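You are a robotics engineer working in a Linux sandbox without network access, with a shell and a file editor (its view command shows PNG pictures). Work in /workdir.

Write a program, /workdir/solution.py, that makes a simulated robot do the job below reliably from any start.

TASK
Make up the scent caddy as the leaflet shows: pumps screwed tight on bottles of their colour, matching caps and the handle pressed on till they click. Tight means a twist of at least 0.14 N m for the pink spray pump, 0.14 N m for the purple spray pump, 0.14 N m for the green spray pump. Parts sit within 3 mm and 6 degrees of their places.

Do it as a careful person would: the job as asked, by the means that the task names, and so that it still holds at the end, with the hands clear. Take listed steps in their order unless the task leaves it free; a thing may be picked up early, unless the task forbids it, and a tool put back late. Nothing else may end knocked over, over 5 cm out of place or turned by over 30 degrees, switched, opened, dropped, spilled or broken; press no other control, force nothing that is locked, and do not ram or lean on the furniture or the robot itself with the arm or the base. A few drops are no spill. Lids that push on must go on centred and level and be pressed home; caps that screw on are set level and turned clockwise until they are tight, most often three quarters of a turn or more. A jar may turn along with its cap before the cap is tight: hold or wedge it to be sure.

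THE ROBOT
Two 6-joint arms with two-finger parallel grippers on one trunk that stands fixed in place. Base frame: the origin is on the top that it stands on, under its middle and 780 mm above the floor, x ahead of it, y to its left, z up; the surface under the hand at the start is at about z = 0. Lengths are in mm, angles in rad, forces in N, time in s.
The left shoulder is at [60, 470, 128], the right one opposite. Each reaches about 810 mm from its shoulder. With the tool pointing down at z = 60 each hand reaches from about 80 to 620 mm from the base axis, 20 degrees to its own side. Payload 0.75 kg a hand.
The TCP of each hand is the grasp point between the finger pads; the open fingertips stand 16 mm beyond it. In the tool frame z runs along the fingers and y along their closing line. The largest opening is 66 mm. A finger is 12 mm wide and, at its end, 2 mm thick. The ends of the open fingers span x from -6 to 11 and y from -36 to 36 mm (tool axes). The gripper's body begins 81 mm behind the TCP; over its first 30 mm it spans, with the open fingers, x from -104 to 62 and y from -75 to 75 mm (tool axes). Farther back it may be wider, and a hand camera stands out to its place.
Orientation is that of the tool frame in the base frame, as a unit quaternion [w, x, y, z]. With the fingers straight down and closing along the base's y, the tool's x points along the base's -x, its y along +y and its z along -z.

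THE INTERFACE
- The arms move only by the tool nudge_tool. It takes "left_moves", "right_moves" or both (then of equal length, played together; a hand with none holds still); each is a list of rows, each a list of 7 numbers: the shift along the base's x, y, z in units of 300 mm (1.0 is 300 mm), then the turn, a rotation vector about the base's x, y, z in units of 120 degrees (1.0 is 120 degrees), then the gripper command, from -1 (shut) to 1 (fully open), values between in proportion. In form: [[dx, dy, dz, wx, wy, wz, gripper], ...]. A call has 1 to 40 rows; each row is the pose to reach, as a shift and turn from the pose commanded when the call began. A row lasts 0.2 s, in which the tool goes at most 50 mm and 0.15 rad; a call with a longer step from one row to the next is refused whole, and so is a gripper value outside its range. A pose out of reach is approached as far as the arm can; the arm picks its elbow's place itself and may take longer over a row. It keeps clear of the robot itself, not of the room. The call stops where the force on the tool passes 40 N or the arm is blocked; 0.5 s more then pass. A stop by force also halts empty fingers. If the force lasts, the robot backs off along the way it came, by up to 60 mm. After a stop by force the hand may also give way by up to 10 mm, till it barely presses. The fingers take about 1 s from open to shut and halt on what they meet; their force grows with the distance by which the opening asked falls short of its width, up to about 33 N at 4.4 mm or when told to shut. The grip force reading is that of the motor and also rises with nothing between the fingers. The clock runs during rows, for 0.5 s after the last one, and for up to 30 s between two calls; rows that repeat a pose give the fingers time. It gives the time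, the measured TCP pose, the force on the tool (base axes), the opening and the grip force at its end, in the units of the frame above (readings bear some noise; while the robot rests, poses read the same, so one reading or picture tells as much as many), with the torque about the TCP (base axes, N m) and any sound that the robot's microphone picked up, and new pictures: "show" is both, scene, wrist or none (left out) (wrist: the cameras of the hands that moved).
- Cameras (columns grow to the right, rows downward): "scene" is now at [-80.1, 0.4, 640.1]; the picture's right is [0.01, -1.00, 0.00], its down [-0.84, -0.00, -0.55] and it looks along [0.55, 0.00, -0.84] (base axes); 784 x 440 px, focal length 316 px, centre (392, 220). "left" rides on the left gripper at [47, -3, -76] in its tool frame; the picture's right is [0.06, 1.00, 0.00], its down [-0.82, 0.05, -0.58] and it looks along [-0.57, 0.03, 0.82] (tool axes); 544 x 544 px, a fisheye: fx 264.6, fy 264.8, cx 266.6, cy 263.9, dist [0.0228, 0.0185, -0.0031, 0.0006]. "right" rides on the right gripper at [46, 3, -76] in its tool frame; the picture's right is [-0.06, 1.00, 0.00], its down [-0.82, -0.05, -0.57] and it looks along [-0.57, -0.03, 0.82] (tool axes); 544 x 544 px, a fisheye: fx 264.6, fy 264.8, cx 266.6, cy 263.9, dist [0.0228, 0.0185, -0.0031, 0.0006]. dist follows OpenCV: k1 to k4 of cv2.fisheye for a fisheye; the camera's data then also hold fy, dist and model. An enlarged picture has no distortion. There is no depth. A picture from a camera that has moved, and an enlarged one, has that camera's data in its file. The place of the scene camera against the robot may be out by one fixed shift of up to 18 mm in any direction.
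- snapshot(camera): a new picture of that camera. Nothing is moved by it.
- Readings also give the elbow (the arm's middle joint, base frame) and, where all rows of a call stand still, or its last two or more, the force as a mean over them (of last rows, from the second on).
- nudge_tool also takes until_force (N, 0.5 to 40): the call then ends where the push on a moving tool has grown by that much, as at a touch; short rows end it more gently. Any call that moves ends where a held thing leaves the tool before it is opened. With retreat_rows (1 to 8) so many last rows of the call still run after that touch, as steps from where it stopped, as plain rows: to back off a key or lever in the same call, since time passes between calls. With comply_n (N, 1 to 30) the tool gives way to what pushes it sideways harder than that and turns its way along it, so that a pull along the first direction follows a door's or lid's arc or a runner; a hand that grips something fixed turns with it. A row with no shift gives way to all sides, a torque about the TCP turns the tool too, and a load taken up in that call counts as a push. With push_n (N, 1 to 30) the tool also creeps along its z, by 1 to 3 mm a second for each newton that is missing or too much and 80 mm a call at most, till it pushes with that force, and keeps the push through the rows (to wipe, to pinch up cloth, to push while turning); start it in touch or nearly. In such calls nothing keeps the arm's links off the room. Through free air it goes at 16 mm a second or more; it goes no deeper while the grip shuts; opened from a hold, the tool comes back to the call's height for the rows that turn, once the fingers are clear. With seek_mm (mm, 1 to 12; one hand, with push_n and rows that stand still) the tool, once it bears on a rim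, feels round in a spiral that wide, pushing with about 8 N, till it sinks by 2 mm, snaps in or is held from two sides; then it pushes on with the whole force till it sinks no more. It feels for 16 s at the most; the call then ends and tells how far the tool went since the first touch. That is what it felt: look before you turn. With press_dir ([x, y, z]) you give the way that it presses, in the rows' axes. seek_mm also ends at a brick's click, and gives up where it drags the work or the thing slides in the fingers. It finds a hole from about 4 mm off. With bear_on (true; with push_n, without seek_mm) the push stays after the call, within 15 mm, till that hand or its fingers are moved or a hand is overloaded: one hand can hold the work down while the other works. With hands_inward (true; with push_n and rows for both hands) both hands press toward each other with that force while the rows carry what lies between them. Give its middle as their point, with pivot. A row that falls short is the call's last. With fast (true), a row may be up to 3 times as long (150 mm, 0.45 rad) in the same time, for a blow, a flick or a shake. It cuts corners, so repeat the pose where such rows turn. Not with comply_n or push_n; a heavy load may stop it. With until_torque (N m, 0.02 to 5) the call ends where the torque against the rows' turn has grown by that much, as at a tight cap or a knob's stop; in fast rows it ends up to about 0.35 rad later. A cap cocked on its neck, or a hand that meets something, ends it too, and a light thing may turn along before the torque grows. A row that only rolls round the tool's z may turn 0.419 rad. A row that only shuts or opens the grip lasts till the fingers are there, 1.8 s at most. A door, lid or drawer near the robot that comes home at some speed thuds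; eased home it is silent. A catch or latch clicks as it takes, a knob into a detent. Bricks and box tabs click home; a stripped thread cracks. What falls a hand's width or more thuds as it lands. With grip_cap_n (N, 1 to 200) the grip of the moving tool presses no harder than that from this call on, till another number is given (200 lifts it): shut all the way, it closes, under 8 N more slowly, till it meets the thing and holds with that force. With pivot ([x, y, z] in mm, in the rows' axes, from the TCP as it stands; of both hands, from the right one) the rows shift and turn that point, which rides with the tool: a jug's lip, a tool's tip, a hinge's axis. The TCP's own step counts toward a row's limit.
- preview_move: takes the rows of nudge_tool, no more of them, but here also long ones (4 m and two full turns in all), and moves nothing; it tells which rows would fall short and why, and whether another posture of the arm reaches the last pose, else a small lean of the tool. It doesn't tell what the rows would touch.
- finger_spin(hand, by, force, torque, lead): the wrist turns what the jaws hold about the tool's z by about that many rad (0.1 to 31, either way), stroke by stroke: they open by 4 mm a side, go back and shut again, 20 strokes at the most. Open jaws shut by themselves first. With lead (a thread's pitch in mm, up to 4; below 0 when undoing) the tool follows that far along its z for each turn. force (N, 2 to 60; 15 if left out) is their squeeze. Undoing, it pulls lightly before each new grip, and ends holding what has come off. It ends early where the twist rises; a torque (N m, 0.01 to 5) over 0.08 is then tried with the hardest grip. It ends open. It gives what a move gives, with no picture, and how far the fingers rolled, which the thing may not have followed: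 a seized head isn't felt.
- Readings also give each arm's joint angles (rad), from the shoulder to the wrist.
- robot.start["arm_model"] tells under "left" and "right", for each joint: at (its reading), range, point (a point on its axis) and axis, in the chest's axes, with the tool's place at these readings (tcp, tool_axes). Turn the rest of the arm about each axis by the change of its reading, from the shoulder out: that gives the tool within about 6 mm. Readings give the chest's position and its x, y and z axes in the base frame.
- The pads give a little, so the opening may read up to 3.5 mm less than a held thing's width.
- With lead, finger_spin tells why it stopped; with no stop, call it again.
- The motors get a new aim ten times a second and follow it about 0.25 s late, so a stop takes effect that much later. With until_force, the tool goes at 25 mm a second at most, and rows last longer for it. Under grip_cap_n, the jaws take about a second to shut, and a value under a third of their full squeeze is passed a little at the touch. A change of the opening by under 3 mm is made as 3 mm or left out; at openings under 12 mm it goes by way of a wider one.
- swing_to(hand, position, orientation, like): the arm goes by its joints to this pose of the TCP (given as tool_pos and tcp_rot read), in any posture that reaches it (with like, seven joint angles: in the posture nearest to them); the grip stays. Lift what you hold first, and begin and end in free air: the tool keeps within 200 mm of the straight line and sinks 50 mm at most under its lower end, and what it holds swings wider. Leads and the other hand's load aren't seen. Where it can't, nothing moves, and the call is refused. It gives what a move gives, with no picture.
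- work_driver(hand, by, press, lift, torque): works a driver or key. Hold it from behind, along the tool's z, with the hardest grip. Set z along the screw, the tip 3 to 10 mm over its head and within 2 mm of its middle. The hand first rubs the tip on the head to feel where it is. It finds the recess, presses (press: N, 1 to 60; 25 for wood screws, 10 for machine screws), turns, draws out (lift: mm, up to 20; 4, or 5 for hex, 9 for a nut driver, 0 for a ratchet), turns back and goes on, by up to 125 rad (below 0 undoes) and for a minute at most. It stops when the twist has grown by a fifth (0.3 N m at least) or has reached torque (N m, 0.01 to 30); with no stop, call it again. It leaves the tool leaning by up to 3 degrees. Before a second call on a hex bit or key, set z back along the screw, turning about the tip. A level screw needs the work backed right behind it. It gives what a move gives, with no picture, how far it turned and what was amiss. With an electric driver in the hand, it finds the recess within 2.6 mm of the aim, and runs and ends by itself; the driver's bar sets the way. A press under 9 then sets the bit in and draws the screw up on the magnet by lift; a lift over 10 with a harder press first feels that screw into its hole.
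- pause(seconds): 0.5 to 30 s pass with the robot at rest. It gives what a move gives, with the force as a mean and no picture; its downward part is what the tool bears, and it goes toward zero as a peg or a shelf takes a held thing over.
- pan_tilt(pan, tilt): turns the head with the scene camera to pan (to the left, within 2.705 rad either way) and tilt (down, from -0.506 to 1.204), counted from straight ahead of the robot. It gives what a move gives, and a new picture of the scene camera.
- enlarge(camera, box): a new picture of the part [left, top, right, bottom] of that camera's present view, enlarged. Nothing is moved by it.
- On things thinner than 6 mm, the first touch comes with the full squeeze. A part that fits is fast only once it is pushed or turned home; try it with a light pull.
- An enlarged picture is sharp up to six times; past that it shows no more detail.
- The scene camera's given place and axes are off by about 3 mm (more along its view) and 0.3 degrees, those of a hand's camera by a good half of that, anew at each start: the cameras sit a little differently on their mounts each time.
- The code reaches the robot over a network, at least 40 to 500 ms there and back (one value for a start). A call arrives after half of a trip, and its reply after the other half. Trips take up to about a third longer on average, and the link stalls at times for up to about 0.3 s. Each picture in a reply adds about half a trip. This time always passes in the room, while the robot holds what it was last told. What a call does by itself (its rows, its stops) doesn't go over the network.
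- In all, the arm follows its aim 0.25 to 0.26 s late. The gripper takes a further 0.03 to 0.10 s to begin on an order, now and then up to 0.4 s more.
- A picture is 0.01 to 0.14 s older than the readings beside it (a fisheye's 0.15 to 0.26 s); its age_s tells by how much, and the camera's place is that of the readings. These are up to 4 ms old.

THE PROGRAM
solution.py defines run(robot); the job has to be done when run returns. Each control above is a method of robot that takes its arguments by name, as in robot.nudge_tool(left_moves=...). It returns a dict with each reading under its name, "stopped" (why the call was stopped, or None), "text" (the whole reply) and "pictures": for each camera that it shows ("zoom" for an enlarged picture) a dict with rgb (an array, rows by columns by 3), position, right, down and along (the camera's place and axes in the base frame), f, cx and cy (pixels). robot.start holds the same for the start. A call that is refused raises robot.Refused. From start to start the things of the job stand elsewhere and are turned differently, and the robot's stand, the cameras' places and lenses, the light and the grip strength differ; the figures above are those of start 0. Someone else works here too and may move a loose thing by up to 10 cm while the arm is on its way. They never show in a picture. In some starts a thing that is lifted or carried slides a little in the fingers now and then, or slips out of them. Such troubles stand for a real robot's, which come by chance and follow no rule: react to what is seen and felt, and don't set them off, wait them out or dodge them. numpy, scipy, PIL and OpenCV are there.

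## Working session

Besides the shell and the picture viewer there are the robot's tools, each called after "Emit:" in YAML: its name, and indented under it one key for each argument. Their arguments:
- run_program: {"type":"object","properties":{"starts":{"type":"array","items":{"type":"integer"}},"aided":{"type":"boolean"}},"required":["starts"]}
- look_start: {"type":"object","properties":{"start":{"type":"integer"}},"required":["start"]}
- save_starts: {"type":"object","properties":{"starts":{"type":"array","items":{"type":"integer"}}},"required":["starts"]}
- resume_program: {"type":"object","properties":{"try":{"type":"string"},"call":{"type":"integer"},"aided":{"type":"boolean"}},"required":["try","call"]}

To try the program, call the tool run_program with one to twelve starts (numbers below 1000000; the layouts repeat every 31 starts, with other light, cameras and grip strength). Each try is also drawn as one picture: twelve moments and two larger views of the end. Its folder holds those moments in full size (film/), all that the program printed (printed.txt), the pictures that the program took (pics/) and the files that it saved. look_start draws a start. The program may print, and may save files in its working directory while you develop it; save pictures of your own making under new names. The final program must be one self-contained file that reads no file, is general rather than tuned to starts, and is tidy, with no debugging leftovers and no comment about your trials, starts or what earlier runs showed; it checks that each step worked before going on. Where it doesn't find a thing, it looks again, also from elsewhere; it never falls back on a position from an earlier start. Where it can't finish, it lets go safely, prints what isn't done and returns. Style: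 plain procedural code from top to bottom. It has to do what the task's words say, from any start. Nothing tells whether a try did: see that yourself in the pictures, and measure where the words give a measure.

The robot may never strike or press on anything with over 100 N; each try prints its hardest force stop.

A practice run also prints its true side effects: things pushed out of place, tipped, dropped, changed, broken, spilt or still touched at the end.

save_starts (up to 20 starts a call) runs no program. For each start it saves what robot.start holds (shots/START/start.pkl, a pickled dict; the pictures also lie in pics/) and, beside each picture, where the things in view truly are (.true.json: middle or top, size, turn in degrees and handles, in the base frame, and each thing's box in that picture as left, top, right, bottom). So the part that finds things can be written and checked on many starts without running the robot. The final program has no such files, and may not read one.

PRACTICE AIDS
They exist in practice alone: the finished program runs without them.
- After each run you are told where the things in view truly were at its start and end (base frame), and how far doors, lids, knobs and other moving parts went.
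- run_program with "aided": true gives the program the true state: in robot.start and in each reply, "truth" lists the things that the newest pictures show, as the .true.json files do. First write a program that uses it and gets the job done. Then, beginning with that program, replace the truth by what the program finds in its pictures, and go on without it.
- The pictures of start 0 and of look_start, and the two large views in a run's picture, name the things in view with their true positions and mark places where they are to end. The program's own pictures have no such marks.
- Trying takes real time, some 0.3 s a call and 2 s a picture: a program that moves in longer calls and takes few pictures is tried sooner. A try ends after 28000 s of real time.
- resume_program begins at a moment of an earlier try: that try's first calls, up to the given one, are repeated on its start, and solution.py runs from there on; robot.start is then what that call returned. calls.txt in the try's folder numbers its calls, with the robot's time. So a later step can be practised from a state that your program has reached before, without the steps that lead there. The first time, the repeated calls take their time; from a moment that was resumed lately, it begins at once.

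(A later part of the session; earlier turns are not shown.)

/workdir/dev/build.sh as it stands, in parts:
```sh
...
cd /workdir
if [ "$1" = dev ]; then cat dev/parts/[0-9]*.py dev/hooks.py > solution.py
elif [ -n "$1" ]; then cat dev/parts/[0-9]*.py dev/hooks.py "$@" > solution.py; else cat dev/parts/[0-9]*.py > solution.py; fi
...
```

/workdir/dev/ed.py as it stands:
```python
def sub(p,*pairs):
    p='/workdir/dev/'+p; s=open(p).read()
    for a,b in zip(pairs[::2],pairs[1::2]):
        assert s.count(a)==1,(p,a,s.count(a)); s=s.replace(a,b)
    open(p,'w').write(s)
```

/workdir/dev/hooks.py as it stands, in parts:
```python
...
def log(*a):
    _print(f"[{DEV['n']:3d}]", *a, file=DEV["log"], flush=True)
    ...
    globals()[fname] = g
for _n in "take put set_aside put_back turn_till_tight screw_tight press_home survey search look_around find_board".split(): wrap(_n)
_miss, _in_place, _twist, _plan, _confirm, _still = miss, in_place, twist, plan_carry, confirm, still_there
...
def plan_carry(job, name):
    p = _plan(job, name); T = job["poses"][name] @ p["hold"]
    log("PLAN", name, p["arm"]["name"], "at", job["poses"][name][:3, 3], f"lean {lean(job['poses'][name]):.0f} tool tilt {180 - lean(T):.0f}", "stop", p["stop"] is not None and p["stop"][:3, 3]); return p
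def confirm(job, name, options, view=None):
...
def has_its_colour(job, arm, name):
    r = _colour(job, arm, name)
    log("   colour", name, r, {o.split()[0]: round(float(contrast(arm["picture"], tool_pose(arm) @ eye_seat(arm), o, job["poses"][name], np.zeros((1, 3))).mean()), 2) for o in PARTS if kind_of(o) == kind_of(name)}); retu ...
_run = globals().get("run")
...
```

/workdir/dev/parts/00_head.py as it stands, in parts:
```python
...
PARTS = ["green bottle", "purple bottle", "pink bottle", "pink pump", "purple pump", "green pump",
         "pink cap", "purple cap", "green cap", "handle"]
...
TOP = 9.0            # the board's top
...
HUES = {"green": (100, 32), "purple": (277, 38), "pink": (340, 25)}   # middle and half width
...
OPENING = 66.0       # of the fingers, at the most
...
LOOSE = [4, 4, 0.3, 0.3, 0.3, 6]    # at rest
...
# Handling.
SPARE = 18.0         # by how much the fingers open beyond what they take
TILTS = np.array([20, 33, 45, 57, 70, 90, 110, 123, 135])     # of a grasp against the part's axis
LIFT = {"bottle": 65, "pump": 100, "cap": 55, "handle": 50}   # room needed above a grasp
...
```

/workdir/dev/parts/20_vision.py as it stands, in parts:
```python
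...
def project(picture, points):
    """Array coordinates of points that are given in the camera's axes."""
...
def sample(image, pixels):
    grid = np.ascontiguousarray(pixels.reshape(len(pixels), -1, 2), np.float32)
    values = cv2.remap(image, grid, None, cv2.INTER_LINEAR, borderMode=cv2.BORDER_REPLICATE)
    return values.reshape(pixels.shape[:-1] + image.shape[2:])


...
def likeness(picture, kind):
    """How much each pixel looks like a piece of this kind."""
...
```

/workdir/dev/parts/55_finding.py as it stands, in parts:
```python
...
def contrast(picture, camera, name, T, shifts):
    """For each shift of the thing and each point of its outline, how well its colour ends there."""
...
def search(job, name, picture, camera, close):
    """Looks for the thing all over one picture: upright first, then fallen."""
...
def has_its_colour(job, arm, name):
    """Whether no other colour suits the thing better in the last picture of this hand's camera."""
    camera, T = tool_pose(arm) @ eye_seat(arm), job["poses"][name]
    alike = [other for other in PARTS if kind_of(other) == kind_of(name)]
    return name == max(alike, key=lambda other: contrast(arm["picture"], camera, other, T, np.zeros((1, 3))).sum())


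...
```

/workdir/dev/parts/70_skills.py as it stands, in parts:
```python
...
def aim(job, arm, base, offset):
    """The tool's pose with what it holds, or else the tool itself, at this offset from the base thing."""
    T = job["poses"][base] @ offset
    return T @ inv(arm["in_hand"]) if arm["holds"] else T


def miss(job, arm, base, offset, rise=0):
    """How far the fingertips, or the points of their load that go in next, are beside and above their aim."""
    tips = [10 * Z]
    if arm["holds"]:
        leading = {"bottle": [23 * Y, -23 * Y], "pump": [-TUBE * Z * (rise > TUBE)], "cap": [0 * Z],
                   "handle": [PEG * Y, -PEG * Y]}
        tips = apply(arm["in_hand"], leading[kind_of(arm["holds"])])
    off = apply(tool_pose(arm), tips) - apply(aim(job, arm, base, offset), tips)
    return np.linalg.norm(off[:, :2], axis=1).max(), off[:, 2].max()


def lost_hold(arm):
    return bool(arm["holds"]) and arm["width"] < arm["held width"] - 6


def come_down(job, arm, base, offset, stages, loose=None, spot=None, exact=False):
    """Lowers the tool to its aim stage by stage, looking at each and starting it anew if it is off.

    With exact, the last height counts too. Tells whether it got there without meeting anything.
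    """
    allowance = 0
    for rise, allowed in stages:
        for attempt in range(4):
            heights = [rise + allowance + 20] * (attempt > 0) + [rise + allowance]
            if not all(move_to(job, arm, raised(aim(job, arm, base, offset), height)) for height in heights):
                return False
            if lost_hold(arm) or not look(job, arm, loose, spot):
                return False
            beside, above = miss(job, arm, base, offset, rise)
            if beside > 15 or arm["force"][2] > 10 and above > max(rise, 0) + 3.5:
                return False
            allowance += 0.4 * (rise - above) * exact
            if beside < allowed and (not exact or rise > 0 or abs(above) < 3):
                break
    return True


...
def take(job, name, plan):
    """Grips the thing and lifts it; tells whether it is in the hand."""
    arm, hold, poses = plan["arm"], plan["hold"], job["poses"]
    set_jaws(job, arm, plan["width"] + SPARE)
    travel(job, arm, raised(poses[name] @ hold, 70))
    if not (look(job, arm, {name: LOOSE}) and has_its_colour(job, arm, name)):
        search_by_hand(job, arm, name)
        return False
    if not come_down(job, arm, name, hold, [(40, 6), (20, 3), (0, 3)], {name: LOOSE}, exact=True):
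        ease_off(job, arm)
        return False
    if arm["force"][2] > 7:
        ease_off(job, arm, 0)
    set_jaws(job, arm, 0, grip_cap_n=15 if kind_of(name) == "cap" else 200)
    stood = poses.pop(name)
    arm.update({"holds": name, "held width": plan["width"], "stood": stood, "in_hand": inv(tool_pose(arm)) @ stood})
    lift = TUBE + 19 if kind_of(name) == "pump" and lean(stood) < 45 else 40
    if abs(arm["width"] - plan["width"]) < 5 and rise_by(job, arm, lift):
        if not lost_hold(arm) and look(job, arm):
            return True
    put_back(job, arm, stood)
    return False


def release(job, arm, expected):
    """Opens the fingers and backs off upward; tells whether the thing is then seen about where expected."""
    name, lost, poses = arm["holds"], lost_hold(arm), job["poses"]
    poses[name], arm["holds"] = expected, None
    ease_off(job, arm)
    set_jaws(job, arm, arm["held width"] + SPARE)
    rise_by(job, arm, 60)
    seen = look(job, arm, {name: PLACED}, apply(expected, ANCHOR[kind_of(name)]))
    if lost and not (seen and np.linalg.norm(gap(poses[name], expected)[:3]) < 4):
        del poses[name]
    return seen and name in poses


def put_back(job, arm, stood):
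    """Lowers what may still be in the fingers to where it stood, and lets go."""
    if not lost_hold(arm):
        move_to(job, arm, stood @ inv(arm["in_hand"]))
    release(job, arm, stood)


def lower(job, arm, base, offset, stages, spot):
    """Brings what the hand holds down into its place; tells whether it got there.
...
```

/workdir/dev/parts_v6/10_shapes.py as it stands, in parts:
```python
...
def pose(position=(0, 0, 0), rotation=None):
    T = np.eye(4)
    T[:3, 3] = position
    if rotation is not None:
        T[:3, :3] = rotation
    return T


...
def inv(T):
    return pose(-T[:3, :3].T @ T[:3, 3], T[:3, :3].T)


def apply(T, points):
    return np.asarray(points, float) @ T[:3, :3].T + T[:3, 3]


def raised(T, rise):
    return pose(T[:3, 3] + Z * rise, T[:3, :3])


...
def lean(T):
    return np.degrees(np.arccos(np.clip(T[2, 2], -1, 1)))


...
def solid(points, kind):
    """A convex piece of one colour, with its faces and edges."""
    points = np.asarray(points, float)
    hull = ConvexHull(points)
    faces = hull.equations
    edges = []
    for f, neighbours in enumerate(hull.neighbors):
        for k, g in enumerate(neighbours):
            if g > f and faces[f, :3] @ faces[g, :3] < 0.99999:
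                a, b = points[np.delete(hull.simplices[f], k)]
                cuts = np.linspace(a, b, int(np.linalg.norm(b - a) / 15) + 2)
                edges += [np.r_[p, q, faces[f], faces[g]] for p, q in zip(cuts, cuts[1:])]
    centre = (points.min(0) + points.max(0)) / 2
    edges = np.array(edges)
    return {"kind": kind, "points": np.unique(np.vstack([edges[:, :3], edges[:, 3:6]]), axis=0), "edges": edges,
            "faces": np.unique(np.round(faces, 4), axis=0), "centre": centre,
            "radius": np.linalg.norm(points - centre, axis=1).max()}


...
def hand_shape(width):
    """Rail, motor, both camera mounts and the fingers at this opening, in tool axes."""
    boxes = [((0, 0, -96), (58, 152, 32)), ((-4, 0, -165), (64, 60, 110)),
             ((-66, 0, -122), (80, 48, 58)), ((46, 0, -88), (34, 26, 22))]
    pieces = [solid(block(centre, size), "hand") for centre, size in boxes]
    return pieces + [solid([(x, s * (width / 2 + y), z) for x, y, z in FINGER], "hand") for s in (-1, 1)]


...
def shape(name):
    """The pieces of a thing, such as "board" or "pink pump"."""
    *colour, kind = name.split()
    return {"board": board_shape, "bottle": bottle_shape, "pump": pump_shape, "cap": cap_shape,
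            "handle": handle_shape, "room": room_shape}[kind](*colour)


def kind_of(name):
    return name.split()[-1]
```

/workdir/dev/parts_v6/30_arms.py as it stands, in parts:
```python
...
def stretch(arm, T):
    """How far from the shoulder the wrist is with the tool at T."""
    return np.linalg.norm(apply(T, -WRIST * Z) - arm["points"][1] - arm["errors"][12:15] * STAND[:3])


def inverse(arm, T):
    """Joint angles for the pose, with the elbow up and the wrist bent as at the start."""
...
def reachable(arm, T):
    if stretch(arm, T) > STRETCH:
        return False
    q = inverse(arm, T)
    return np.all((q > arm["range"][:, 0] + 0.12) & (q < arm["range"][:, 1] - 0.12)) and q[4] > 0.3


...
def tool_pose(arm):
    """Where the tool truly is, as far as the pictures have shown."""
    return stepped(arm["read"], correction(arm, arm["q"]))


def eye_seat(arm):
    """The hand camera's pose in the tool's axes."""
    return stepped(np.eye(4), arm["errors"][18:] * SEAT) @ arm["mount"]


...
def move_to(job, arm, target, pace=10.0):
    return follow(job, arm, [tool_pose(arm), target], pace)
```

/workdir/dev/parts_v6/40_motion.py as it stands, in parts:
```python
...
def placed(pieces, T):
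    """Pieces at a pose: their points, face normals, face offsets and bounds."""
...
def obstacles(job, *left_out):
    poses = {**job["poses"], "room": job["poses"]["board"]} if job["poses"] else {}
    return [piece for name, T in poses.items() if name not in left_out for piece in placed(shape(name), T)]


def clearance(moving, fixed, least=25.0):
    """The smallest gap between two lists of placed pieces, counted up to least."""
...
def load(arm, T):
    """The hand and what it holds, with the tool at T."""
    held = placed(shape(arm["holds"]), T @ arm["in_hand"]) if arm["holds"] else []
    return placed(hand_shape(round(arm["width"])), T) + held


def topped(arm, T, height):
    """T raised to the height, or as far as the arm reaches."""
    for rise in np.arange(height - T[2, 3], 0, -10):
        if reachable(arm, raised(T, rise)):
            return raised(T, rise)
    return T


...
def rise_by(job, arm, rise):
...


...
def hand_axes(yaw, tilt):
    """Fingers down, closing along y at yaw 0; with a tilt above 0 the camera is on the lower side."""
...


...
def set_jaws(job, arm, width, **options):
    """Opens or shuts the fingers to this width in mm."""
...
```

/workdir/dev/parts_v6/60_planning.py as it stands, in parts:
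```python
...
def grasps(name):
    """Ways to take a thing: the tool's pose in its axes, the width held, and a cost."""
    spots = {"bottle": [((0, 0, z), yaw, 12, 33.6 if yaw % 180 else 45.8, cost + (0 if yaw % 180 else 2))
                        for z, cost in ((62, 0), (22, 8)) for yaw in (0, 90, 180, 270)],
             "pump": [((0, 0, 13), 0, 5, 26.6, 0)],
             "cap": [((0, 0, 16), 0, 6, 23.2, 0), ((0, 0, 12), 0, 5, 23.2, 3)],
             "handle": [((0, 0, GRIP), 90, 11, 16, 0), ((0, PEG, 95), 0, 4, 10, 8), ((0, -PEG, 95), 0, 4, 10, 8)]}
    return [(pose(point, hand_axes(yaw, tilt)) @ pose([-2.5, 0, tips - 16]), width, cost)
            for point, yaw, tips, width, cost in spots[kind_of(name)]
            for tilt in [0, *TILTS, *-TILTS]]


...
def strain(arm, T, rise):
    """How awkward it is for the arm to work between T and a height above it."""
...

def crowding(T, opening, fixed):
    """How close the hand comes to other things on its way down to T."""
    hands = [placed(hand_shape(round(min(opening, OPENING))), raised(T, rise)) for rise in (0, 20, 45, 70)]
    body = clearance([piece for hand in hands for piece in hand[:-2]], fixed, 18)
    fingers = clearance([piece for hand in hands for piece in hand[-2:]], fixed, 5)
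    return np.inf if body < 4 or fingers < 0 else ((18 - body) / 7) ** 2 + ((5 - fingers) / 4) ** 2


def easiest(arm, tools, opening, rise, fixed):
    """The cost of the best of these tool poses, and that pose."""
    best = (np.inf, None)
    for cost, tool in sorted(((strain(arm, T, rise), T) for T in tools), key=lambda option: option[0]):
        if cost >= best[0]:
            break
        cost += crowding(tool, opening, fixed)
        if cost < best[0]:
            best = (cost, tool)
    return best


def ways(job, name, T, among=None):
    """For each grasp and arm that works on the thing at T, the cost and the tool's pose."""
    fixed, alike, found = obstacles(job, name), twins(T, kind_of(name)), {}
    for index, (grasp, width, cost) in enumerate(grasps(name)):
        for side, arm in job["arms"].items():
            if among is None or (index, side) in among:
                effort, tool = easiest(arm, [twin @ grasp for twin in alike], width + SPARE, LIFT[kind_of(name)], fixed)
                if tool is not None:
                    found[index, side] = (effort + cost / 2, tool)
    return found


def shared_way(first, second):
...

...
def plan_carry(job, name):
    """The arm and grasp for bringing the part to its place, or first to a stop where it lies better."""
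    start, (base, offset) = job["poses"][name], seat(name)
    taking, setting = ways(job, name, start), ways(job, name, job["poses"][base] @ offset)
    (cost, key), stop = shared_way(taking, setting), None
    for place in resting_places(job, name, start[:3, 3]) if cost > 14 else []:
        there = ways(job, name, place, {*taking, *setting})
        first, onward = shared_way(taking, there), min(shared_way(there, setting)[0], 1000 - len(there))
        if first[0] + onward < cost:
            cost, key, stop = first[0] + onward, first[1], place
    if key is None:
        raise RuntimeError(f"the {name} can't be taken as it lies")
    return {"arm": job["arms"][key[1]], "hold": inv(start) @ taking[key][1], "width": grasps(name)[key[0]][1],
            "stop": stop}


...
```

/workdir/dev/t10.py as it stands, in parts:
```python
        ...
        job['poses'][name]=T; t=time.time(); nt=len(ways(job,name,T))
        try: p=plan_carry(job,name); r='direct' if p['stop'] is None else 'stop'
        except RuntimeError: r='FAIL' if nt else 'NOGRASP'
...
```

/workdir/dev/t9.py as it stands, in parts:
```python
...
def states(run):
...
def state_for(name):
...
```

```bash
cd /workdir && cp -r dev/parts dev/parts_v7 && cat dev/ed.py && cd dev && python3 - <<'EOF'
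from ed import sub
sub('parts/10_shapes.py', '''def raised(T, rise):
    return pose(T[:3, 3] + Z * rise, T[:3, :3])
''', '''def raised(T, rise, slanting=False):
    """T lifted straight up, or slanting along its own z."""
    return pose(T[:3, 3] + rise * (T[:3, 2] / T[2, 2] if slanting else Z), T[:3, :3])
''')
sub('parts/55_finding.py', '''    """Whether no other colour suits the thing better in the last picture of this hand's camera."""
    camera, T = tool_pose(arm) @ eye_seat(arm), job["poses"][name]
    alike = [other for other in PARTS if kind_of(other) == kind_of(name)]
    return name == max(alike, key=lambda other: contrast(arm["picture"], camera, other, T, np.zeros((1, 3))).sum())
''', '''    """Whether no other colour fills the thing's middle in the last picture of this hand's camera."""
    picture, piece = arm["picture"], shape(name)[0]
    T = inv(tool_pose(arm) @ eye_seat(arm)) @ job["poses"][name]
    middle = project(picture, apply(T, (piece["points"] + piece["centre"]) / 2))
    own, *others = [sample(likeness(picture, kind), middle).mean() for kind in (piece["kind"], *HUES)]
    return own > max(others) - 0.1
''')
sub('parts/60_planning.py', '''def crowding(T, opening, fixed):
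    """How close the hand comes to other things on its way down to T."""
    hands = [placed(hand_shape(round(min(opening, OPENING))), raised(T, rise)) for rise in (0, 20, 45, 70)]
''', '''def crowding(T, opening, fixed, slanting):
    """How close the hand comes to other things on its way down to T."""
    hands = [placed(hand_shape(round(min(opening, OPENING))), raised(T, rise, slanting)) for rise in (0, 20, 45, 70)]
''', '''def easiest(arm, tools, opening, rise, fixed):''', '''def easiest(arm, tools, opening, rise, fixed, slanting=False):''',
'''crowding(tool, opening, fixed)''', '''crowding(tool, opening, fixed, slanting)''',
'''def ways(job, name, T, among=None):''', '''def ways(job, name, T, among=None, slanting=False):''',
'''                effort, tool = easiest(arm, [twin @ grasp for twin in alike], width + SPARE, LIFT[kind_of(name)], fixed)
''', '''                tools = [twin @ grasp for twin in alike]
                effort, tool = easiest(arm, tools, width + SPARE, LIFT[kind_of(name)], fixed, slanting)
''',
'''    """The arm and grasp for bringing the part to its place, or first to a stop where it lies better."""
''', '''    """The arm and grasp for bringing the part to its place, or first to a stop where it lies better.

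    A part that can't be reached from above is approached slanting, along the fingers.
    """
''',
'''    (cost, key), stop = shared_way(taking, setting), None
''', '''    taking, slanting = taking or ways(job, name, start, slanting=True), not taking
    (cost, key), stop = shared_way(taking, setting), None
''',
'''            "stop": stop}''', '''            "stop": stop, "slanting": slanting}''')
sub('parts/70_skills.py', '''def miss(job, arm, base, offset, rise=0):
''', '''def miss(job, arm, base, offset, rise=0, slanting=False):
''', '''    off = apply(tool_pose(arm), tips) - apply(aim(job, arm, base, offset), tips)
    return np.linalg.norm(off[:, :2], axis=1).max(), off[:, 2].max()
''', '''    off = apply(tool_pose(arm), tips) - apply(raised(aim(job, arm, base, offset), rise, slanting), tips)
    return np.linalg.norm(off[:, :2], axis=1).max(), rise + off[:, 2].max()
''', '''spot=None, exact=False):''', '''spot=None, exact=False, slanting=False):''',
'''            heights = [rise + allowance + 20] * (attempt > 0) + [rise + allowance]
            if not all(move_to(job, arm, raised(aim(job, arm, base, offset), height)) for height in heights):
''', '''            goal, heights = aim(job, arm, base, offset), [rise + 20] * (attempt > 0) + [rise]
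            if not all(move_to(job, arm, raised(raised(goal, height, slanting), allowance)) for height in heights):
''', '''miss(job, arm, base, offset, rise)
''', '''miss(job, arm, base, offset, rise, slanting)
''',
'''    arm, hold, poses = plan["arm"], plan["hold"], job["poses"]
''', '''    arm, hold, slanting, poses = plan["arm"], plan["hold"], plan["slanting"], job["poses"]
''', '''raised(poses[name] @ hold, 70))''', '''raised(poses[name] @ hold, 70, slanting))''',
'''{name: LOOSE}, exact=True):''', '''{name: LOOSE}, exact=True, slanting=slanting):''',
'''rise_by(job, arm, lift):''', '''rise_by(job, arm, lift, slanting):''')
EOF
grep -n "rise_by\|topped" parts/*.py
```

```text
def sub(p,*pairs):
    p='/workdir/dev/'+p; s=open(p).read()
    for a,b in zip(pairs[::2],pairs[1::2]):
        assert s.count(a)==1,(p,a,s.count(a)); s=s.replace(a,b)
    open(p,'w').write(s)
parts/30_arms.py:128:    arm["sent"] = relaxed(arm, 0) if reply["stopped"] else commands[-1]
parts/30_arms.py:161:    return all(not nudge(job, arm, commands[first:first + 28])["stopped"]
parts/40_motion.py:37:def topped(arm, T, height):
parts/40_motion.py:50:def rise_by(job, arm, rise):
parts/40_motion.py:52:    return move_to(job, arm, topped(arm, here, here[2, 3] + rise))
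parts/40_motion.py:71:        across = sweep(arm, topped(arm, first, height), topped(arm, last, height), 25)
parts/70_skills.py:70:    if abs(arm["width"] - plan["width"]) < 5 and rise_by(job, arm, lift, slanting):
parts/70_skills.py:83:    rise_by(job, arm, 60)
parts/70_skills.py:130:        move_to(job, arm, topped(arm, tool_pose(arm), tool[2, 3] + above))
parts/70_skills.py:272:        rise_by(job, arm, 50)
parts/70_skills.py:285:        stopped = glide(job, arm, forward(arm, start + force * per_newton)[0], 3)["stopped"]
parts/70_skills.py:286:        if job["clicks"] > clicks or stopped or np.linalg.norm(arm["force"]) > 35 or tool_pose(arm)[2, 3] < lowest:
parts/70_skills.py:305:        rise_by(job, arm, 45)
parts/90_run.py:41:        print("Stopped:", trouble)
```

```bash
cd /workdir/dev && python3 - <<'EOF'
from ed import sub
sub('parts/40_motion.py', '''def topped(arm, T, height):
    """T raised to the height, or as far as the arm reaches."""
    for rise in np.arange(height - T[2, 3], 0, -10):
        if reachable(arm, raised(T, rise)):
            return raised(T, rise)
    return T
''', '''def topped(arm, T, height, slanting=False):
    """T raised to the height, or as far as the arm reaches."""
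    options = (raised(T, rise, slanting) for rise in np.arange(height - T[2, 3], 0, -10))
    return next((option for option in options if reachable(arm, option)), T)
''', '''def rise_by(job, arm, rise):
    here = tool_pose(arm)
    return move_to(job, arm, topped(arm, here, here[2, 3] + rise))
''', '''def rise_by(job, arm, rise, slanting=False):
    here = tool_pose(arm)
    return move_to(job, arm, topped(arm, here, here[2, 3] + rise, slanting))
''')
sub('parts/70_skills.py', '''    put_back(job, arm, stood)
''', '''    if not lost_hold(arm):
        move_to(job, arm, stood @ inv(arm["in_hand"]))
    release(job, arm, stood, slanting)
''', '''def release(job, arm, expected):''', '''def release(job, arm, expected, slanting=False):''',
'''    rise_by(job, arm, 60)
''', '''    rise_by(job, arm, 60, slanting)
''', '''def put_back(job, arm, stood):
    """Lowers what may still be in the fingers to where it stood, and lets go."""
    if not lost_hold(arm):
        move_to(job, arm, stood @ inv(arm["in_hand"]))
    release(job, arm, stood)


''', '')
sub('hooks.py', 'set_aside put_back turn', 'set_aside turn',
'''def miss(job, arm, base, offset, rise=0):
    r = _miss(job, arm, base, offset, rise);''', '''def miss(job, arm, base, offset, rise=0, slanting=False):
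    r = _miss(job, arm, base, offset, rise, slanting);''',
'''    log("   colour", name, r, {o.split()[0]: round(float(contrast(arm["picture"], tool_pose(arm) @ eye_seat(arm), o, job["poses"][name], np.zeros((1, 3))).mean()), 2) for o in PARTS if kind_of(o) == kind_of(name)}); return r''',
'''    piece = shape(name)[0]; px = project(arm["picture"], apply(inv(tool_pose(arm) @ eye_seat(arm)) @ job["poses"][name], (piece["points"] + piece["centre"]) / 2))
    log("   colour", name, r, {k: round(float(sample(likeness(arm["picture"], k), px).mean()), 2) for k in (piece["kind"], *HUES)}); return r''',
'''"stop", p["stop"] is not None''', '''"SLANTING" * p["slanting"], "stop", p["stop"] is not None''')
EOF
cat common.py | head -20; ./build.sh; sed -i "s/r='direct' if p\['stop'\] is None else 'stop'/r=('direct' if p['stop'] is None else 'stop')+'-slant'*p['slanting']/" t10.py; timeout 560 python3 t10.py 40 "purple cap" "green cap"
```

```text
import glob,pickle,json,time,sys,os
import numpy as np,cv2
np.set_printoptions(suppress=True,linewidth=200,precision=2)
src=''.join(open(f).read() for f in sorted(glob.glob('/workdir/dev/parts/[0-8]*.py')))
exec(compile(src,'parts','exec'),globals())
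def loadpic(path):
    p=json.load(open(path[:-4]+'.json')); p['rgb']=cv2.imread(path)[...,::-1].copy()
    if 'dist' in p: p['dist']=np.array(p['dist'])
    return p
def draw(pic,cam,bodies,poses,k=1,reach=4):
    im=cv2.resize(np.ascontiguousarray(pic['rgb'][...,::-1]),None,fx=k,fy=k,interpolation=cv2.INTER_CUBIC)
    m=outline(pic,chain(cam,poses),bodies,poses,3)
    if not len(m['kind']): return im
    off,cl=find_edges(pic,m,reach)
    for p,o,c in zip(m['pixels'],off,cl):
        col=(0,0,255) if c<.3 else (255,255,0) if abs(o)<1 else (0,255,255)
        q=(p+.5)*k-.5
        cv2.circle(im,(int(q[0]*16),int(q[1]*16)),14,col,-1,cv2.LINE_AA,4)
    return im
def truth(s):
purple cap {'direct-slant': 1, 'direct': 39}
green cap {'direct-slant': 4, 'direct': 36}
```

```bash
cd /workdir/dev && cat > t13.py <<'EOF'
# offline: planner over a grid of cap places round the rack
src9=open('/workdir/dev/t9.py').read().split("if __name__")[0]; exec(src9)
name='purple cap'; job=state_for(name); board=job['poses']['board']; del job['poses']['green cap']
for y in (-130,-180,-200,-245,-290,-310,-360):
    row=[]
    for x in range(0,111,10):
        T=job['poses'][name]=board@pose([x,y,TOP])
        try:
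            p=plan_carry(job,name); H=T@p['hold']
            row.append(f"{'S' if p['slanting'] else 'v'}{(180-lean(H))*(1 if H[2,0]<0 else -1):3.0f}{'' if p['stop'] is None else '+'}".ljust(6))
        except RuntimeError: row.append('FAIL  ')
    print(y,*row,flush=True)
EOF
timeout 570 python3 t13.py
```

```text
-130 FAIL   FAIL   v -0   FAIL   FAIL   v  0   v 20   v 20   v  0   v  0   v  0   v  0  
-180 v 20   v 20   v 20   FAIL   FAIL   v 20   FAIL   FAIL   v 20   FAIL   FAIL   v  0  
-200 v 20   v 20   v 20   S-33   S-45   v 20   FAIL   FAIL   v 20   FAIL   FAIL   v  0  
-245 v 20   v 20   v 20   S 33   S 45   v  0   FAIL   FAIL   v 20   FAIL   FAIL   v  0  
-290 v 20   v 20   v 20   S-33   S-45   v 20   FAIL   FAIL   v 20   FAIL   FAIL   v  0  
-310 v 20   v 20   v 20   FAIL   FAIL   v 20   FAIL   FAIL   v 20   FAIL   FAIL   v  0  
-360 v 20   v 20   v 20   v 20   v 20   v 20   v 20   v 20   v 20   v 20   v 20   v 20  
```

```bash
cd /workdir/dev && cat > /tmp/q.py <<'EOF'
src9=open('/workdir/dev/t9.py').read().split("if __name__")[0]; exec(src9)
name='purple cap'; job=state_for(name); board=job['poses']['board']; del job['poses']['green cap']
arm=job['arms']['right']; print(arm['range'].T); fixed=obstacles(job,name); noroom=obstacles(job,name,'room')
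for x in (70,90,100):
  T=board@pose([x,-245,TOP]); print('x',x,len(ways(job,name,T)),len(ways(job,name,T,slanting=True)))
  for tilt in (0,10,20,33,45,-10,-20,-33):
    for yaw in (0,180):
        H=T@pose((0,0,16),hand_axes(yaw,tilt))@pose([-2.5,0,-10])
        if H[0,2]>0.01: continue
        out=[]
        for sl in (False,True):
          for F in (fixed,noroom):
            hands=[placed(hand_shape(41),raised(H,r,sl)) for r in (0,20,45,70)]
            out.append((round(clearance([p for h in hands for p in h[:-2]],F,18)),round(clearance([p for h in hands for p in h[-2:]],F,9),1)))
        print('  ',tilt,yaw,round(strain(arm,H,55),1),inverse(arm,H),round(stretch(arm,H)),*[f'{a}/{b}' for a,b in out])
EOF
python3 /tmp/q.py; python3 - <<'EOF'
import json
for s in (0,9,19):
    t=json.load(open(f'/workdir/shots/{s}/pics/000_scene.true.json'))['things']
    print(s,[(x['name'],x.get('centre',x.get('top')),x['size']) for x in t if not any(k in x['name'] for k in ('bottle','pump','cap','handle','holder','rack','jig'))])
EOF
```

```text
[[-3.05 -1.82  0.03 -3.05 -1.83 -3.05]
 [ 3.05  1.22  3.11  3.05  2.2   3.05]]
x 70 0 0
   0 0 0.0 [0.53 0.29 1.85 0.   1.   0.53] 419 16/-13.6 18/-13.6 16/-13.6 18/-13.6
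   0 180 1.1 [ 0.54  0.28  1.87 -0.    0.99 -2.6 ] 414 18/-13.6 18/-13.6 18/-13.6 18/-13.6
   10 180 1.2 [ 0.49  0.38  1.73  0.09  1.19 -2.69] 445 18/-13.3 18/-13.3 18/-13.3 18/-13.3
   20 180 1.3 [ 0.46  0.48  1.59  0.15  1.39 -2.74] 474 18/-8.3 18/-8.3 5/-8.3 18/-8.3
   33 180 1.5 [ 0.42  0.63  1.4   0.22  1.64 -2.77] 508 -22/-2.7 18/-2.7 -37/2.9 18/2.9
   45 180 2.1 [ 0.39  0.78  1.23  0.29  1.87 -2.77] 537 -47/-1.6 18/-1.6 -50/-21.7 18/7.2
   -10 0 0.6 [0.49 0.39 1.71 0.09 1.2  0.45] 449 -10/-13.3 18/-13.3 -22/-13.3 18/-13.3
   -20 0 0.6 [0.45 0.49 1.57 0.15 1.4  0.4 ] 477 -32/-4.9 18/-4.9 -48/-4.2 18/-4.2
   -33 0 0.8 [0.41 0.65 1.38 0.22 1.65 0.37] 512 -46/-3.7 18/-3.7 -49/6.4 18/6.4
x 90 0 0
   0 0 0.0 [0.51 0.34 1.77 0.   1.03 0.51] 435 -4/-5.0 18/-5.0 -4/-5.0 18/-5.0
   0 180 1.1 [ 0.51  0.33  1.79 -0.    1.02 -2.63] 431 18/-9.6 18/-9.6 18/-9.6 18/-9.6
   10 180 1.2 [ 0.47  0.43  1.65  0.08  1.22 -2.7 ] 462 18/1.4 18/1.4 14/1.4 18/1.4
   20 180 1.3 [ 0.44  0.53  1.5   0.15  1.43 -2.75] 491 2/8.1 18/8.1 -15/8.1 18/8.1
   33 180 1.7 [ 0.4   0.69  1.29  0.22  1.7  -2.77] 527 -42/7.4 18/7.4 -50/-4.7 18/7.4
   45 180 2.7 [ 0.38  0.84  1.09  0.28  1.94 -2.76] 555 -49/7.2 18/7.2 -50/-41.7 18/7.2
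   -10 0 0.6 [0.47 0.44 1.63 0.08 1.23 0.43] 466 -30/5.0 18/5.0 -40/5.0 18/5.0
   -20 0 0.6 [0.43 0.55 1.47 0.15 1.44 0.39] 495 -48/7.8 18/7.8 -49/7.8 18/7.8
   -33 0 1.0 [0.4  0.71 1.27 0.22 1.7  0.37] 530 -50/6.9 18/6.9 -50/-8.9 18/6.9
x 100 0 0
   0 0 0.0 [0.49 0.37 1.73 0.   1.04 0.5 ] 444 -14/4.5 18/4.5 -14/4.5 18/4.5
   0 180 1.1 [ 0.5   0.35  1.75 -0.    1.03 -2.64] 440 18/-0.5 18/-0.5 18/-0.5 18/-0.5
   10 180 1.2 [ 0.46  0.45  1.6   0.08  1.24 -2.71] 471 16/9.0 18/9.0 4/9.0 18/9.0
   20 180 1.3 [ 0.43  0.56  1.45  0.14  1.45 -2.75] 500 -8/8.1 18/8.1 -25/8.1 18/8.1
   33 180 1.9 [ 0.39  0.72  1.23  0.21  1.72 -2.77] 536 -48/7.4 18/7.4 -50/-14.7 18/7.4
   45 180 inf [ 0.37  0.88  1.02  0.28  1.97 -2.76] 564 -49/7.2 18/7.2 -49/-48.3 18/7.2
   -10 0 0.6 [0.46 0.47 1.58 0.08 1.25 0.43] 475 -40/8.8 18/8.8 -50/8.8 18/8.8
   -20 0 0.6 [0.42 0.58 1.42 0.14 1.46 0.39] 504 -49/7.8 18/7.8 -49/7.8 18/7.8
   -33 0 1.2 [0.39 0.74 1.21 0.21 1.73 0.37] 539 -50/6.9 18/6.9 -50/-18.9 18/6.9Traceback (most recent call last):
  File "<stdin>", line 4, in <module>
KeyError: 'size'
```

```bash
cd /workdir/dev && cat > t14.py <<'EOF'
# offline: nominal plans from saved states of some runs
src9=open('/workdir/dev/t9.py').read().split("if __name__")[0]; exec(src9)
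for run in sys.argv[1:]:
    S=states(run); row=[]; t=time.time()
    for name in PARTS:
        job=state_for(name); p=plan_carry(job,name); H=job['poses'][name]@p['hold']
        row.append(f"{p['arm']['name'][0]}{'S'*p.get('slanting',0)}{(180-lean(H))*(1 if H[2,0]<0 else -1):.0f}/{np.degrees(np.arctan2(-H[0,1],H[1,1])):.0f}{'' if p['stop'] is None else '+'}".ljust(10))
    print(run[9:].ljust(5),*row,f'{time.time()-t:.0f}s',flush=True)
EOF
R="038_start10 038_start2304 038_start5041 038_start5093 038_start5005"; python3 t14.py $R
python3 - <<'EOF'
from ed import sub
sub('parts/60_planning.py', '''    """How close the hand comes to other things on its way down to T."""
    hands = [placed(hand_shape(round(min(opening, OPENING))), raised(T, rise, slanting)) for rise in (0, 20, 45, 70)]
''', '''    """How close the hand comes to other things on its way down to T, and as it shuts there."""
    hands = [placed(hand_shape(round(np.clip(width, 0, OPENING))), raised(T, rise, slanting))
             for width, rise in ((opening, 70), (opening, 45), (opening, 20), (opening, 0), (opening - SPARE, 0))]
''')
EOF
python3 t14.py $R; python3 - <<'EOF'
import json,numpy as np
R=[]
for s in range(31):
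    t={x['name']:x for x in json.load(open(f'/workdir/shots/{s}/pics/000_scene.true.json'))['things']}
    h=[v for k,v in t.items() if 'holder' in k][0]; h=h.get('centre',h.get('top'))
    R+=[(s,k[:4],round(v['centre'][0]-h[0]),round(v['centre'][1]-h[1])) for k,v in t.items() if 'dust cap' in k and abs(v['centre'][0]-h[0]+45)>1]
print(R)
EOF
```

```text
10    l33/-91    l20/-90    l1/-91     r33/74     r20/74     r20/75     r20/-46    r20/-44    r0/45      l33/-90    6s
2304  l33/-91    l20/-90    l-1/-90    r33/76     r20/73     r20/75     r20/-47    r20/-44    r-0/31     l33/-90    6s
5041  l33/-91    l20/-91    l-0/-91    r33/-27    r20/73     r20/74     r-44/151   r33/-59    r-0/45     l33/-90    6s
5093  l20/-91    l20/-91    l-0/-91    r33/-27    r20/75     r20/15     r33/-16    r33/-56    r20/-16    l20/-90    6s
5005  l33/-91    l20/-91    l-0/-91    r33/77     r20/73     r20/2      r-44/149   r33/-60    r-0/31     l33/-90    5s
10    l33/-91    l20/-90    l1/-91     r33/74     r20/74     r20/75     r20/-46    r20/-44    r0/45      l33/-90    7s
2304  l33/-91    l20/-90    l-1/-90    r33/76     r20/73     r20/75     r20/-47    r20/-44    r-0/31     l33/-90    5s
5041  l33/-91    l20/-91    l-0/-91    r33/-27    r20/73     r20/74     r-44/151   r33/-59    r-0/45     l33/-90    5s
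5093  l20/-91    l20/-91    l-0/-91    r33/-27    r20/75     r20/15     r33/-16    r33/-56    r20/-16    l20/-90    7s
5005  l33/-91    l20/-91    l-0/-91    r33/77     r20/73     r20/2      r-44/149   r33/-60    r-0/31     l33/-90    5s
[(0, 'pink', 17, -363), (1, 'pink', -99, -399), (1, 'purp', -20, -369), (2, 'pink', -78, -395), (3, 'pink', -22, -396), (3, 'purp', 24, -406), (4, 'purp', -47, -385), (5, 'pink', -20, -388), (6, 'purp', -74, -397), (8, 'purp', -26, -393), (9, 'pink', 13, -368), (9, 'purp', -42, -398), (11, 'pink', -100, -364), (12, 'pink', -59, -398), (12, 'purp', 10, -417), (13, 'pink', -32, -362), (14, 'pink', -106, -395), (15, 'pink', -95, -398), (15, 'purp', 18, -363), (16, 'pink', -36, -366), (17, 'pink', -99, -392), (17, 'purp', 23, -418), (18, 'pink', -94, -368), (18, 'purp', -28, -398), (19, 'pink', -115, -395), (19, 'purp', -43, -398), (20, 'purp', -8, -392), (21, 'purp', -50, -397), (22, 'pink', 9, -392), (23, 'purp', 8, -397), (24, 'purp', -38, -387), (25, 'pink', -20, -366), (26, 'pink', -94, -398), (27, 'pink', -18, -367), (28, 'pink', -35, -363), (29, 'purp', -47, -392), (30, 'purp', -23, -400)]
```

```bash
cd /workdir/dev && timeout 570 python3 t13.py
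```

```text
-130 FAIL   FAIL   FAIL   FAIL   FAIL   FAIL   v 20   v 20   v  0   v  0   v  0   v  0  
-180 v 20   v 20   v 20   FAIL   FAIL   FAIL   FAIL   FAIL   v 20   FAIL   FAIL   v  0  
-200 v 20   v 20   v 20   S-33   S-45   FAIL   FAIL   FAIL   v 20   FAIL   FAIL   v  0  
-245 v 20   v 20   v 20   S 33   S 45   S-45   FAIL   FAIL   v 20   FAIL   FAIL   v  0  
-290 v 20   v 20   v 20   S-33   S-45   FAIL   FAIL   FAIL   v 20   FAIL   FAIL   v  0  
-310 v 20   v 20   v 20   FAIL   FAIL   FAIL   FAIL   FAIL   v 20   FAIL   FAIL   v  0  
-360 v 20   v 20   v 20   v 20   v 20   v 20   v 20   v 20   v 20   v 20   v 20   v 20  
```

```bash
cd /workdir/dev && python3 - <<'EOF'
from ed import sub
sub('parts/10_shapes.py', '''int(np.linalg.norm(b - a) / 15) + 2)''', '''int(np.linalg.norm(b - a) / (7 if kind == "hand" else 15)) + 2)''')
EOF
R="038_start10 038_start2304 038_start5041 038_start5093 038_start5005"; python3 t14.py $R; timeout 500 python3 t13.py
```

```text
10    l33/-91    l20/-90    l1/-91     r33/74     r20/74     r20/75     r20/-46    r20/-44    r0/45      l33/-90    8s
2304  l33/-91    l20/-90    l-1/-90    r33/76     r20/73     r20/75     r20/-47    r20/-44    r-0/31     l33/-90    6s
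5041  l33/-91    l20/-91    l-0/-91    r33/-27    r20/73     r20/74     r-44/151   r33/-59    r-0/45     l33/-90    7s
5093  l20/-91    l20/-91    l-0/-91    r33/-27    r20/75     r20/15     r33/-16    r33/-56    r20/-16    l20/-90    6s
5005  l33/-91    l20/-91    l-0/-91    r33/77     r20/73     r20/2      r-44/149   r33/-60    r-0/31     l33/-90    5s
-130 FAIL   FAIL   FAIL   FAIL   FAIL   FAIL   v 20   v 20   v  0   v  0   v  0   v  0  
-180 v 20   v 20   v 20   FAIL   FAIL   FAIL   FAIL   FAIL   v 20   FAIL   FAIL   v  0  
-200 v 20   v 20   v 20   S-33   FAIL   FAIL   FAIL   FAIL   v 20   FAIL   FAIL   v  0  
-245 v 20   v 20   v 20   S 33   S 45   S-45   FAIL   FAIL   v 20   FAIL   FAIL   v  0  
-290 v 20   v 20   v 20   S 45   FAIL   FAIL   FAIL   FAIL   v 20   FAIL   FAIL   v  0  
-310 v 20   v 20   v 20   FAIL   FAIL   FAIL   FAIL   FAIL   v 20   FAIL   FAIL   v  0  
-360 v 20   v 20   v 20   v 20   v 20   v 20   v 20   v 20   v 20   v 20   v 20   v 20  
```

```bash
cd /workdir/dev && python3 - <<'EOF'
from ed import sub
sub('parts/10_shapes.py', '''int(np.linalg.norm(b - a) / (7 if kind == "hand" else 15)) + 2)''','''int(np.linalg.norm(b - a) / 15) + 2)''')
import glob,re,numpy as np
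from collections import defaultdict
D=defaultdict(list)
for d in glob.glob('/workdir/runs/03[18]_*'):
    cur=None
    for l in open(d+'/log.txt'):
        if '> take' in l: cur=l.split()[-1]
        if '< take' in l: cur=None
        m=re.search(r'miss rise (\d+) beside ([\d.]+) above ([-\d.]+)',l)
        if m and cur: D[cur,int(m[1])].append((float(m[2]),float(m[3])))
for k in sorted(D):
    a=np.array(D[k]); print(k,len(a),np.percentile(a[:,0],[50,90,100]).round(1),np.percentile(a[:,1],[0,10,50,90,100]).round(1))
EOF
grep -n "PLAN pink cap" -A32 ../runs/038_start5041/log.txt | grep -v "fit \|TRUTH" | cut -c1-200 | sed 's/  */ /g'; ls ../runs/038_start5041 | grep -v fit_ | head -20
```

```text
('bottle', 0) 73 [1.2 2.  2.3] [-3.1 -2.  -0.9  0.2  0.8]
('bottle', 20) 72 [1.  2.  2.5] [16.2 17.1 18.4 19.5 21. ]
('bottle', 40) 72 [1.5 2.6 3.5] [34.7 36.2 37.2 38.8 39.4]
('cap', 0) 70 [1.2 2.4 2.9] [-3.  -1.6 -0.6  0.6  2.5]
('cap', 20) 72 [1.3 2.  3.4] [16.3 17.9 19.  20.3 21.5]
('cap', 40) 69 [1.4 2.2 3.1] [35.3 36.5 38.  39.6 40.4]
('handle', 0) 34 [1.9 3.7 4.5] [-9.1 -6.  -1.6  2.3  4.2]
('handle', 20) 21 [1.7 2.9 3.2] [ 9.2 15.5 17.7 22.  23.4]
('handle', 40) 19 [3.1 3.9 4.6] [35.6 36.  37.6 40.9 45. ]
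('pump', 0) 81 [1.2 3.5 6.1] [-5.4 -2.5 -1.   3.5  5.3]
('pump', 20) 68 [1.4 2.5 7.3] [ 8.3 16.2 18.2 19.6 30.1]
('pump', 40) 65 [1.8 3.  5.4] [34.4 36.1 37.9 39.5 43.9]
657:[573] PLAN pink cap right at [ 216. -400.7 11.6] lean 90 tool tilt 0 stop [ 248.8 -194.9 20.6]
658-[573] > take pink cap
659-[574] t=1102 nudge_tool right [ 0. 0. 0. -0. 0. 0.] -> [ 227. -401.5 322.3] F [2.6 1.3 3.4] w 42.6 
660-[575] t=1106 nudge_tool right [ -6.9 -13.8 -229.5 -2.5 0.6 91. ] -> [ 218. -415.4 94. ] F [1.1 0.8 2.9] w 42.6 
663-[576] colour pink cap True {'pink': 0.79, 'purple': 0.0, 'green': 0.0}
664-[577] t=1110 nudge_tool right [ -2.4 4.5 -32.1 0.2 1.2 2.5] -> [ 216.1 -415.5 61.9] F [ 1.5 -0.9 2.3] w 42.6 
667-[578] miss rise 40 beside 1.0 above 40.2 Fz 2.3
668-[579] t=1113 nudge_tool right [ 0.6 1. -20.2 -0.1 0.1 3. ] -> [ 214.9 -413.1 41.5] F [2.2 0. 1.7] w 42.6 
671-[580] miss rise 20 beside 1.9 above 19.2 Fz 1.7
672-[581] t=1116 nudge_tool right [ 0.9 -2.1 -19.4 -0.1 0.1 0.5] -> [ 217.6 -414.5 22.7] F [-0.1 0.7 3.1] w 42.6 
675-[582] miss rise 0 beside 1.3 above 0.8 Fz 3.1
676-[583] t=1120 nudge_tool right [ 0. 0. 0. 0. -0. -0.] {'grip_cap_n': 15} -> [ 215.7 -413.9 22.1] F [-3.7 2.3 11.7] w 23.2 
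677-[584] t=1121 nudge_tool right [ 0. 0. 0. 0. -0. -0.] {'grip_cap_n': 15} -> [ 215.9 -414.2 22.1] F [-2.9 1.2 11.9] w 23.2 
678-[585] t=1124 nudge_tool right [ 4.1 1. 46.8 0.3 -1. -0.2] -> [ 217.5 -415.5 60.9] F [ 0. 2. -4.3] w 23.2 
681-[586] < take pink cap True t=1124 cpu=1
682-[586] > put right board
683-[587] t=1132 nudge_tool right [ 9.6 230.1 8.5 2.3 0.9 -124.7] -> [ 235.1 -188.3 76.5] F [0.1 0.2 2.9] w 23.2 
686-[590] t=1136 nudge_tool right [ 1.4 -1.5 -22.4 -0.7 -0.5 1.6] -> [ 233.8 -187.7 54.3] F [-0.2 0. 2.6] w 23.2 
689-[592] miss rise 25 beside 2.8 above 23.0 Fz 2.6
--
710:[605] PLAN pink cap right at [ 248.2 -195.7 20.4] lean 89 tool tilt 44 stop False
711-[605] > take pink cap
712-[606] t=1162 nudge_tool right [ 0. 0. 0. 0. 0. -0.] -> [ 228.9 -404.2 323. ] F [ 0.2 1.5 -3.8] w 40.7 
713-[607] t=1169 nudge_tool right [ -2.8 226.4 -227.4 -61.6 14.3 139.2] -> [ 226.7 -185.4 96.4] F [-0.3 0.8 1.7] w 40.7 
714-[608] t=1170 nudge_tool right [-2.3 2.3 -2.8 -0.9 0.1 1.6] -> [ 224.8 -183.7 93.1] F [ 0.2 -1.7 2. ] w 40.7 
717-[609] colour pink cap True {'pink': 0.85, 'purple': 0.0, 'green': 0.0}
718-[610] t=1174 nudge_tool right [ 5.4 -1.1 -30.2 0.1 0. -1.4] -> [ 227.9 -181.2 63.6] F [0.1 1.2 3.5] w 40.7 
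721-[611] miss rise 40 beside 2.8 above 37.4 Fz 3.5
722-[612] t=1176 nudge_tool right [ -1. -1.9 -20.1 -0.1 0.3 -0.6] -> [ 227. -182.9 44. ] F [0. 0.7 2.8] w 40.7 
725-[613] miss rise 20 beside 0.4 above 18.1 Fz 2.8
726-[614] t=1179 nudge_tool right [ 0.3 2.2 -18.8 0.3 0.2 -1.4] -> [ 225.7 -185.5 24. ] F [-1.5 -4.7 2.8] w 40.7 
729-[615] miss rise 0 beside 2.6 above -1.9 Fz 2.8
730-[616] t=1183 nudge_tool right [ 0. 0. 0. -0. -0. 0.] {'grip_cap_n': 15} -> [ 226.1 -183.9 23.7] F [-1.7 -0.6 1.2] w 22.0 
731-[617] t=1185 nudge_tool right [ 0. 0. 0. -0. -0. 0.] {'grip_cap_n': 15} -> [ 226.1 -183.9 23.7] F [-0.4 -0.3 1. ] w 22.0 
732-[618] t=1188 nudge_tool right [-0.6 3. 47.3 1.5 0. -0.5] -> [ 224.9 -183.8 63.9] F [-0.9 0.5 -4.4] w 22.0 
735-[619] < take pink cap True t=1188 cpu=1
736-[619] > put right pink pump
737-[620] t=1195 nudge_tool right [106.2 217.3 124.8 72.3 53.4 -29.9] -> [334.8 40.1 193.9] F [-4.1 -5. -0.3] w 22.0 
740-[623] t=1199 nudge_tool right [ -3.6 3.2 -16.9 -3.1 -0.7 -0.5] -> [335.9 41. 180.2] F [-0.1 -2.4 2.2] w 22.0 
calls.pkl
calls.txt
film
film.png
lags.pkl
log.txt
pics
printed.txt
solution.py
states.pkl
```

```bash
cd /workdir && dev/pic 038_start5041 578 582 586; cat dev/pic | head -20
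```

```text
['/workdir/runs/038_start5041/pics/633_right.png', '/workdir/runs/038_start5041/pics/637_right.png', '/workdir/runs/038_start5041/pics/641_right.png']
#!/usr/bin/env python3
# usage: pic RUN call [call...] -> /tmp/pic.jpg, the pictures of these calls side by side
import sys,glob,cv2,numpy as np
d='/workdir/runs/'+sys.argv[1]
N=[int(l.split()[0]) for l in open(d+'/calls.txt') if l.split()[-1] in('snapshot','enlarge','pan_tilt')]
P=sorted((p for p in glob.glob(d+'/pics/*.png') if int(p.split('/')[-1].split('_')[0])>0),key=lambda p:int(p.split('/')[-1].split('_')[0]))
assert len(N)==len(P),(len(N),len(P))
ps=[P[N.index(int(a))] for a in sys.argv[2:]]; print(ps); ims=[cv2.imread(p) for p in ps]; h=max(i.shape[0] for i in ims)
cv2.imwrite('/tmp/pic.jpg',np.hstack([np.pad(i,((0,h-i.shape[0]),(0,0),(0,0))) for i in ims]))
```

View /tmp/pic.jpg

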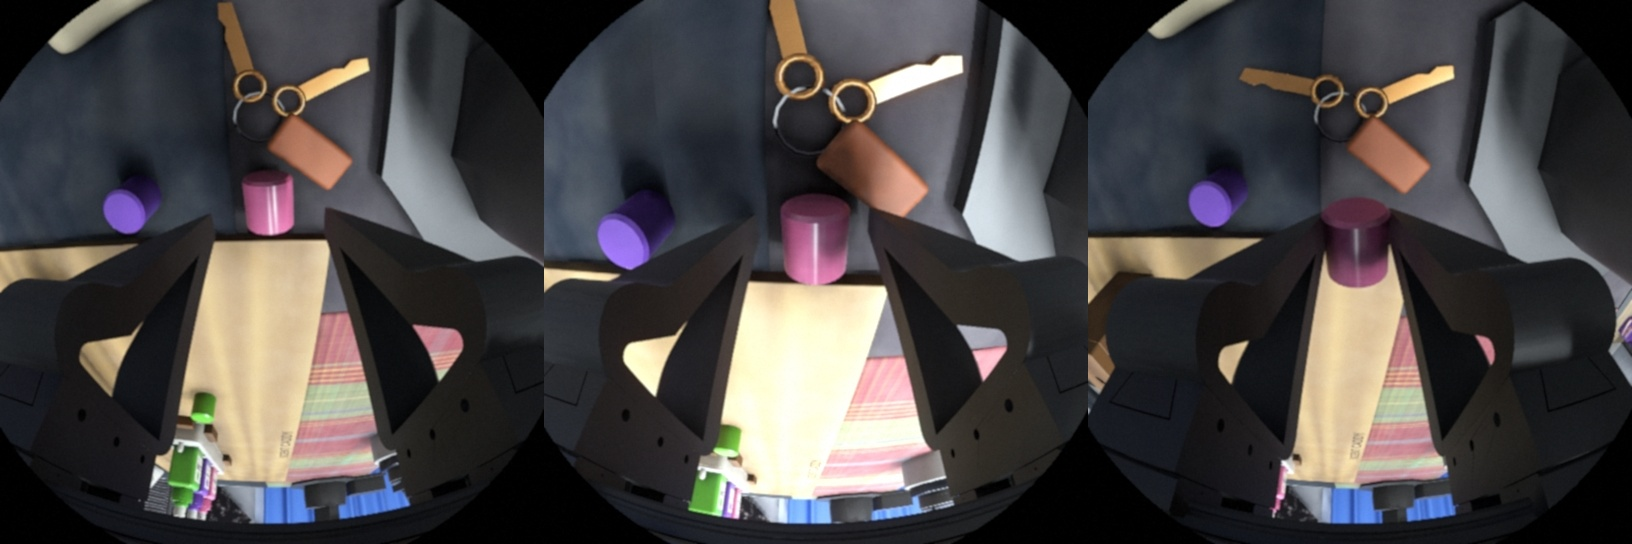

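```bash
cd /workdir/dev && python3 - <<'EOF'
from ed import sub
sub('parts/00_head.py', '''SPARE = 18.0         # by how much the fingers open beyond what they take
''', '''SPARE = 18.0         # by how much the fingers open beyond what they hold
SNUG = 11.0          # the same for taking a cap, which may lie close to other things
''')
sub('parts/60_planning.py', '((0, 0, 12), 0, 5, 23.2, 3)', '((0, 0, 12), 0, 4, 23.2, 3)')
sub('parts/70_skills.py', '''    set_jaws(job, arm, plan["width"] + SPARE)
''', '''    spare, squeeze = (SNUG, 15) if kind_of(name) == "cap" else (SPARE, 200)
    set_jaws(job, arm, plan["width"] + spare)
''', '''grip_cap_n=15 if kind_of(name) == "cap" else 200)''', '''grip_cap_n=squeeze)''')
EOF
./build.sh dev; cd ..; awk 'length>120' dev/parts/*.py
```

```text
(no output)
```

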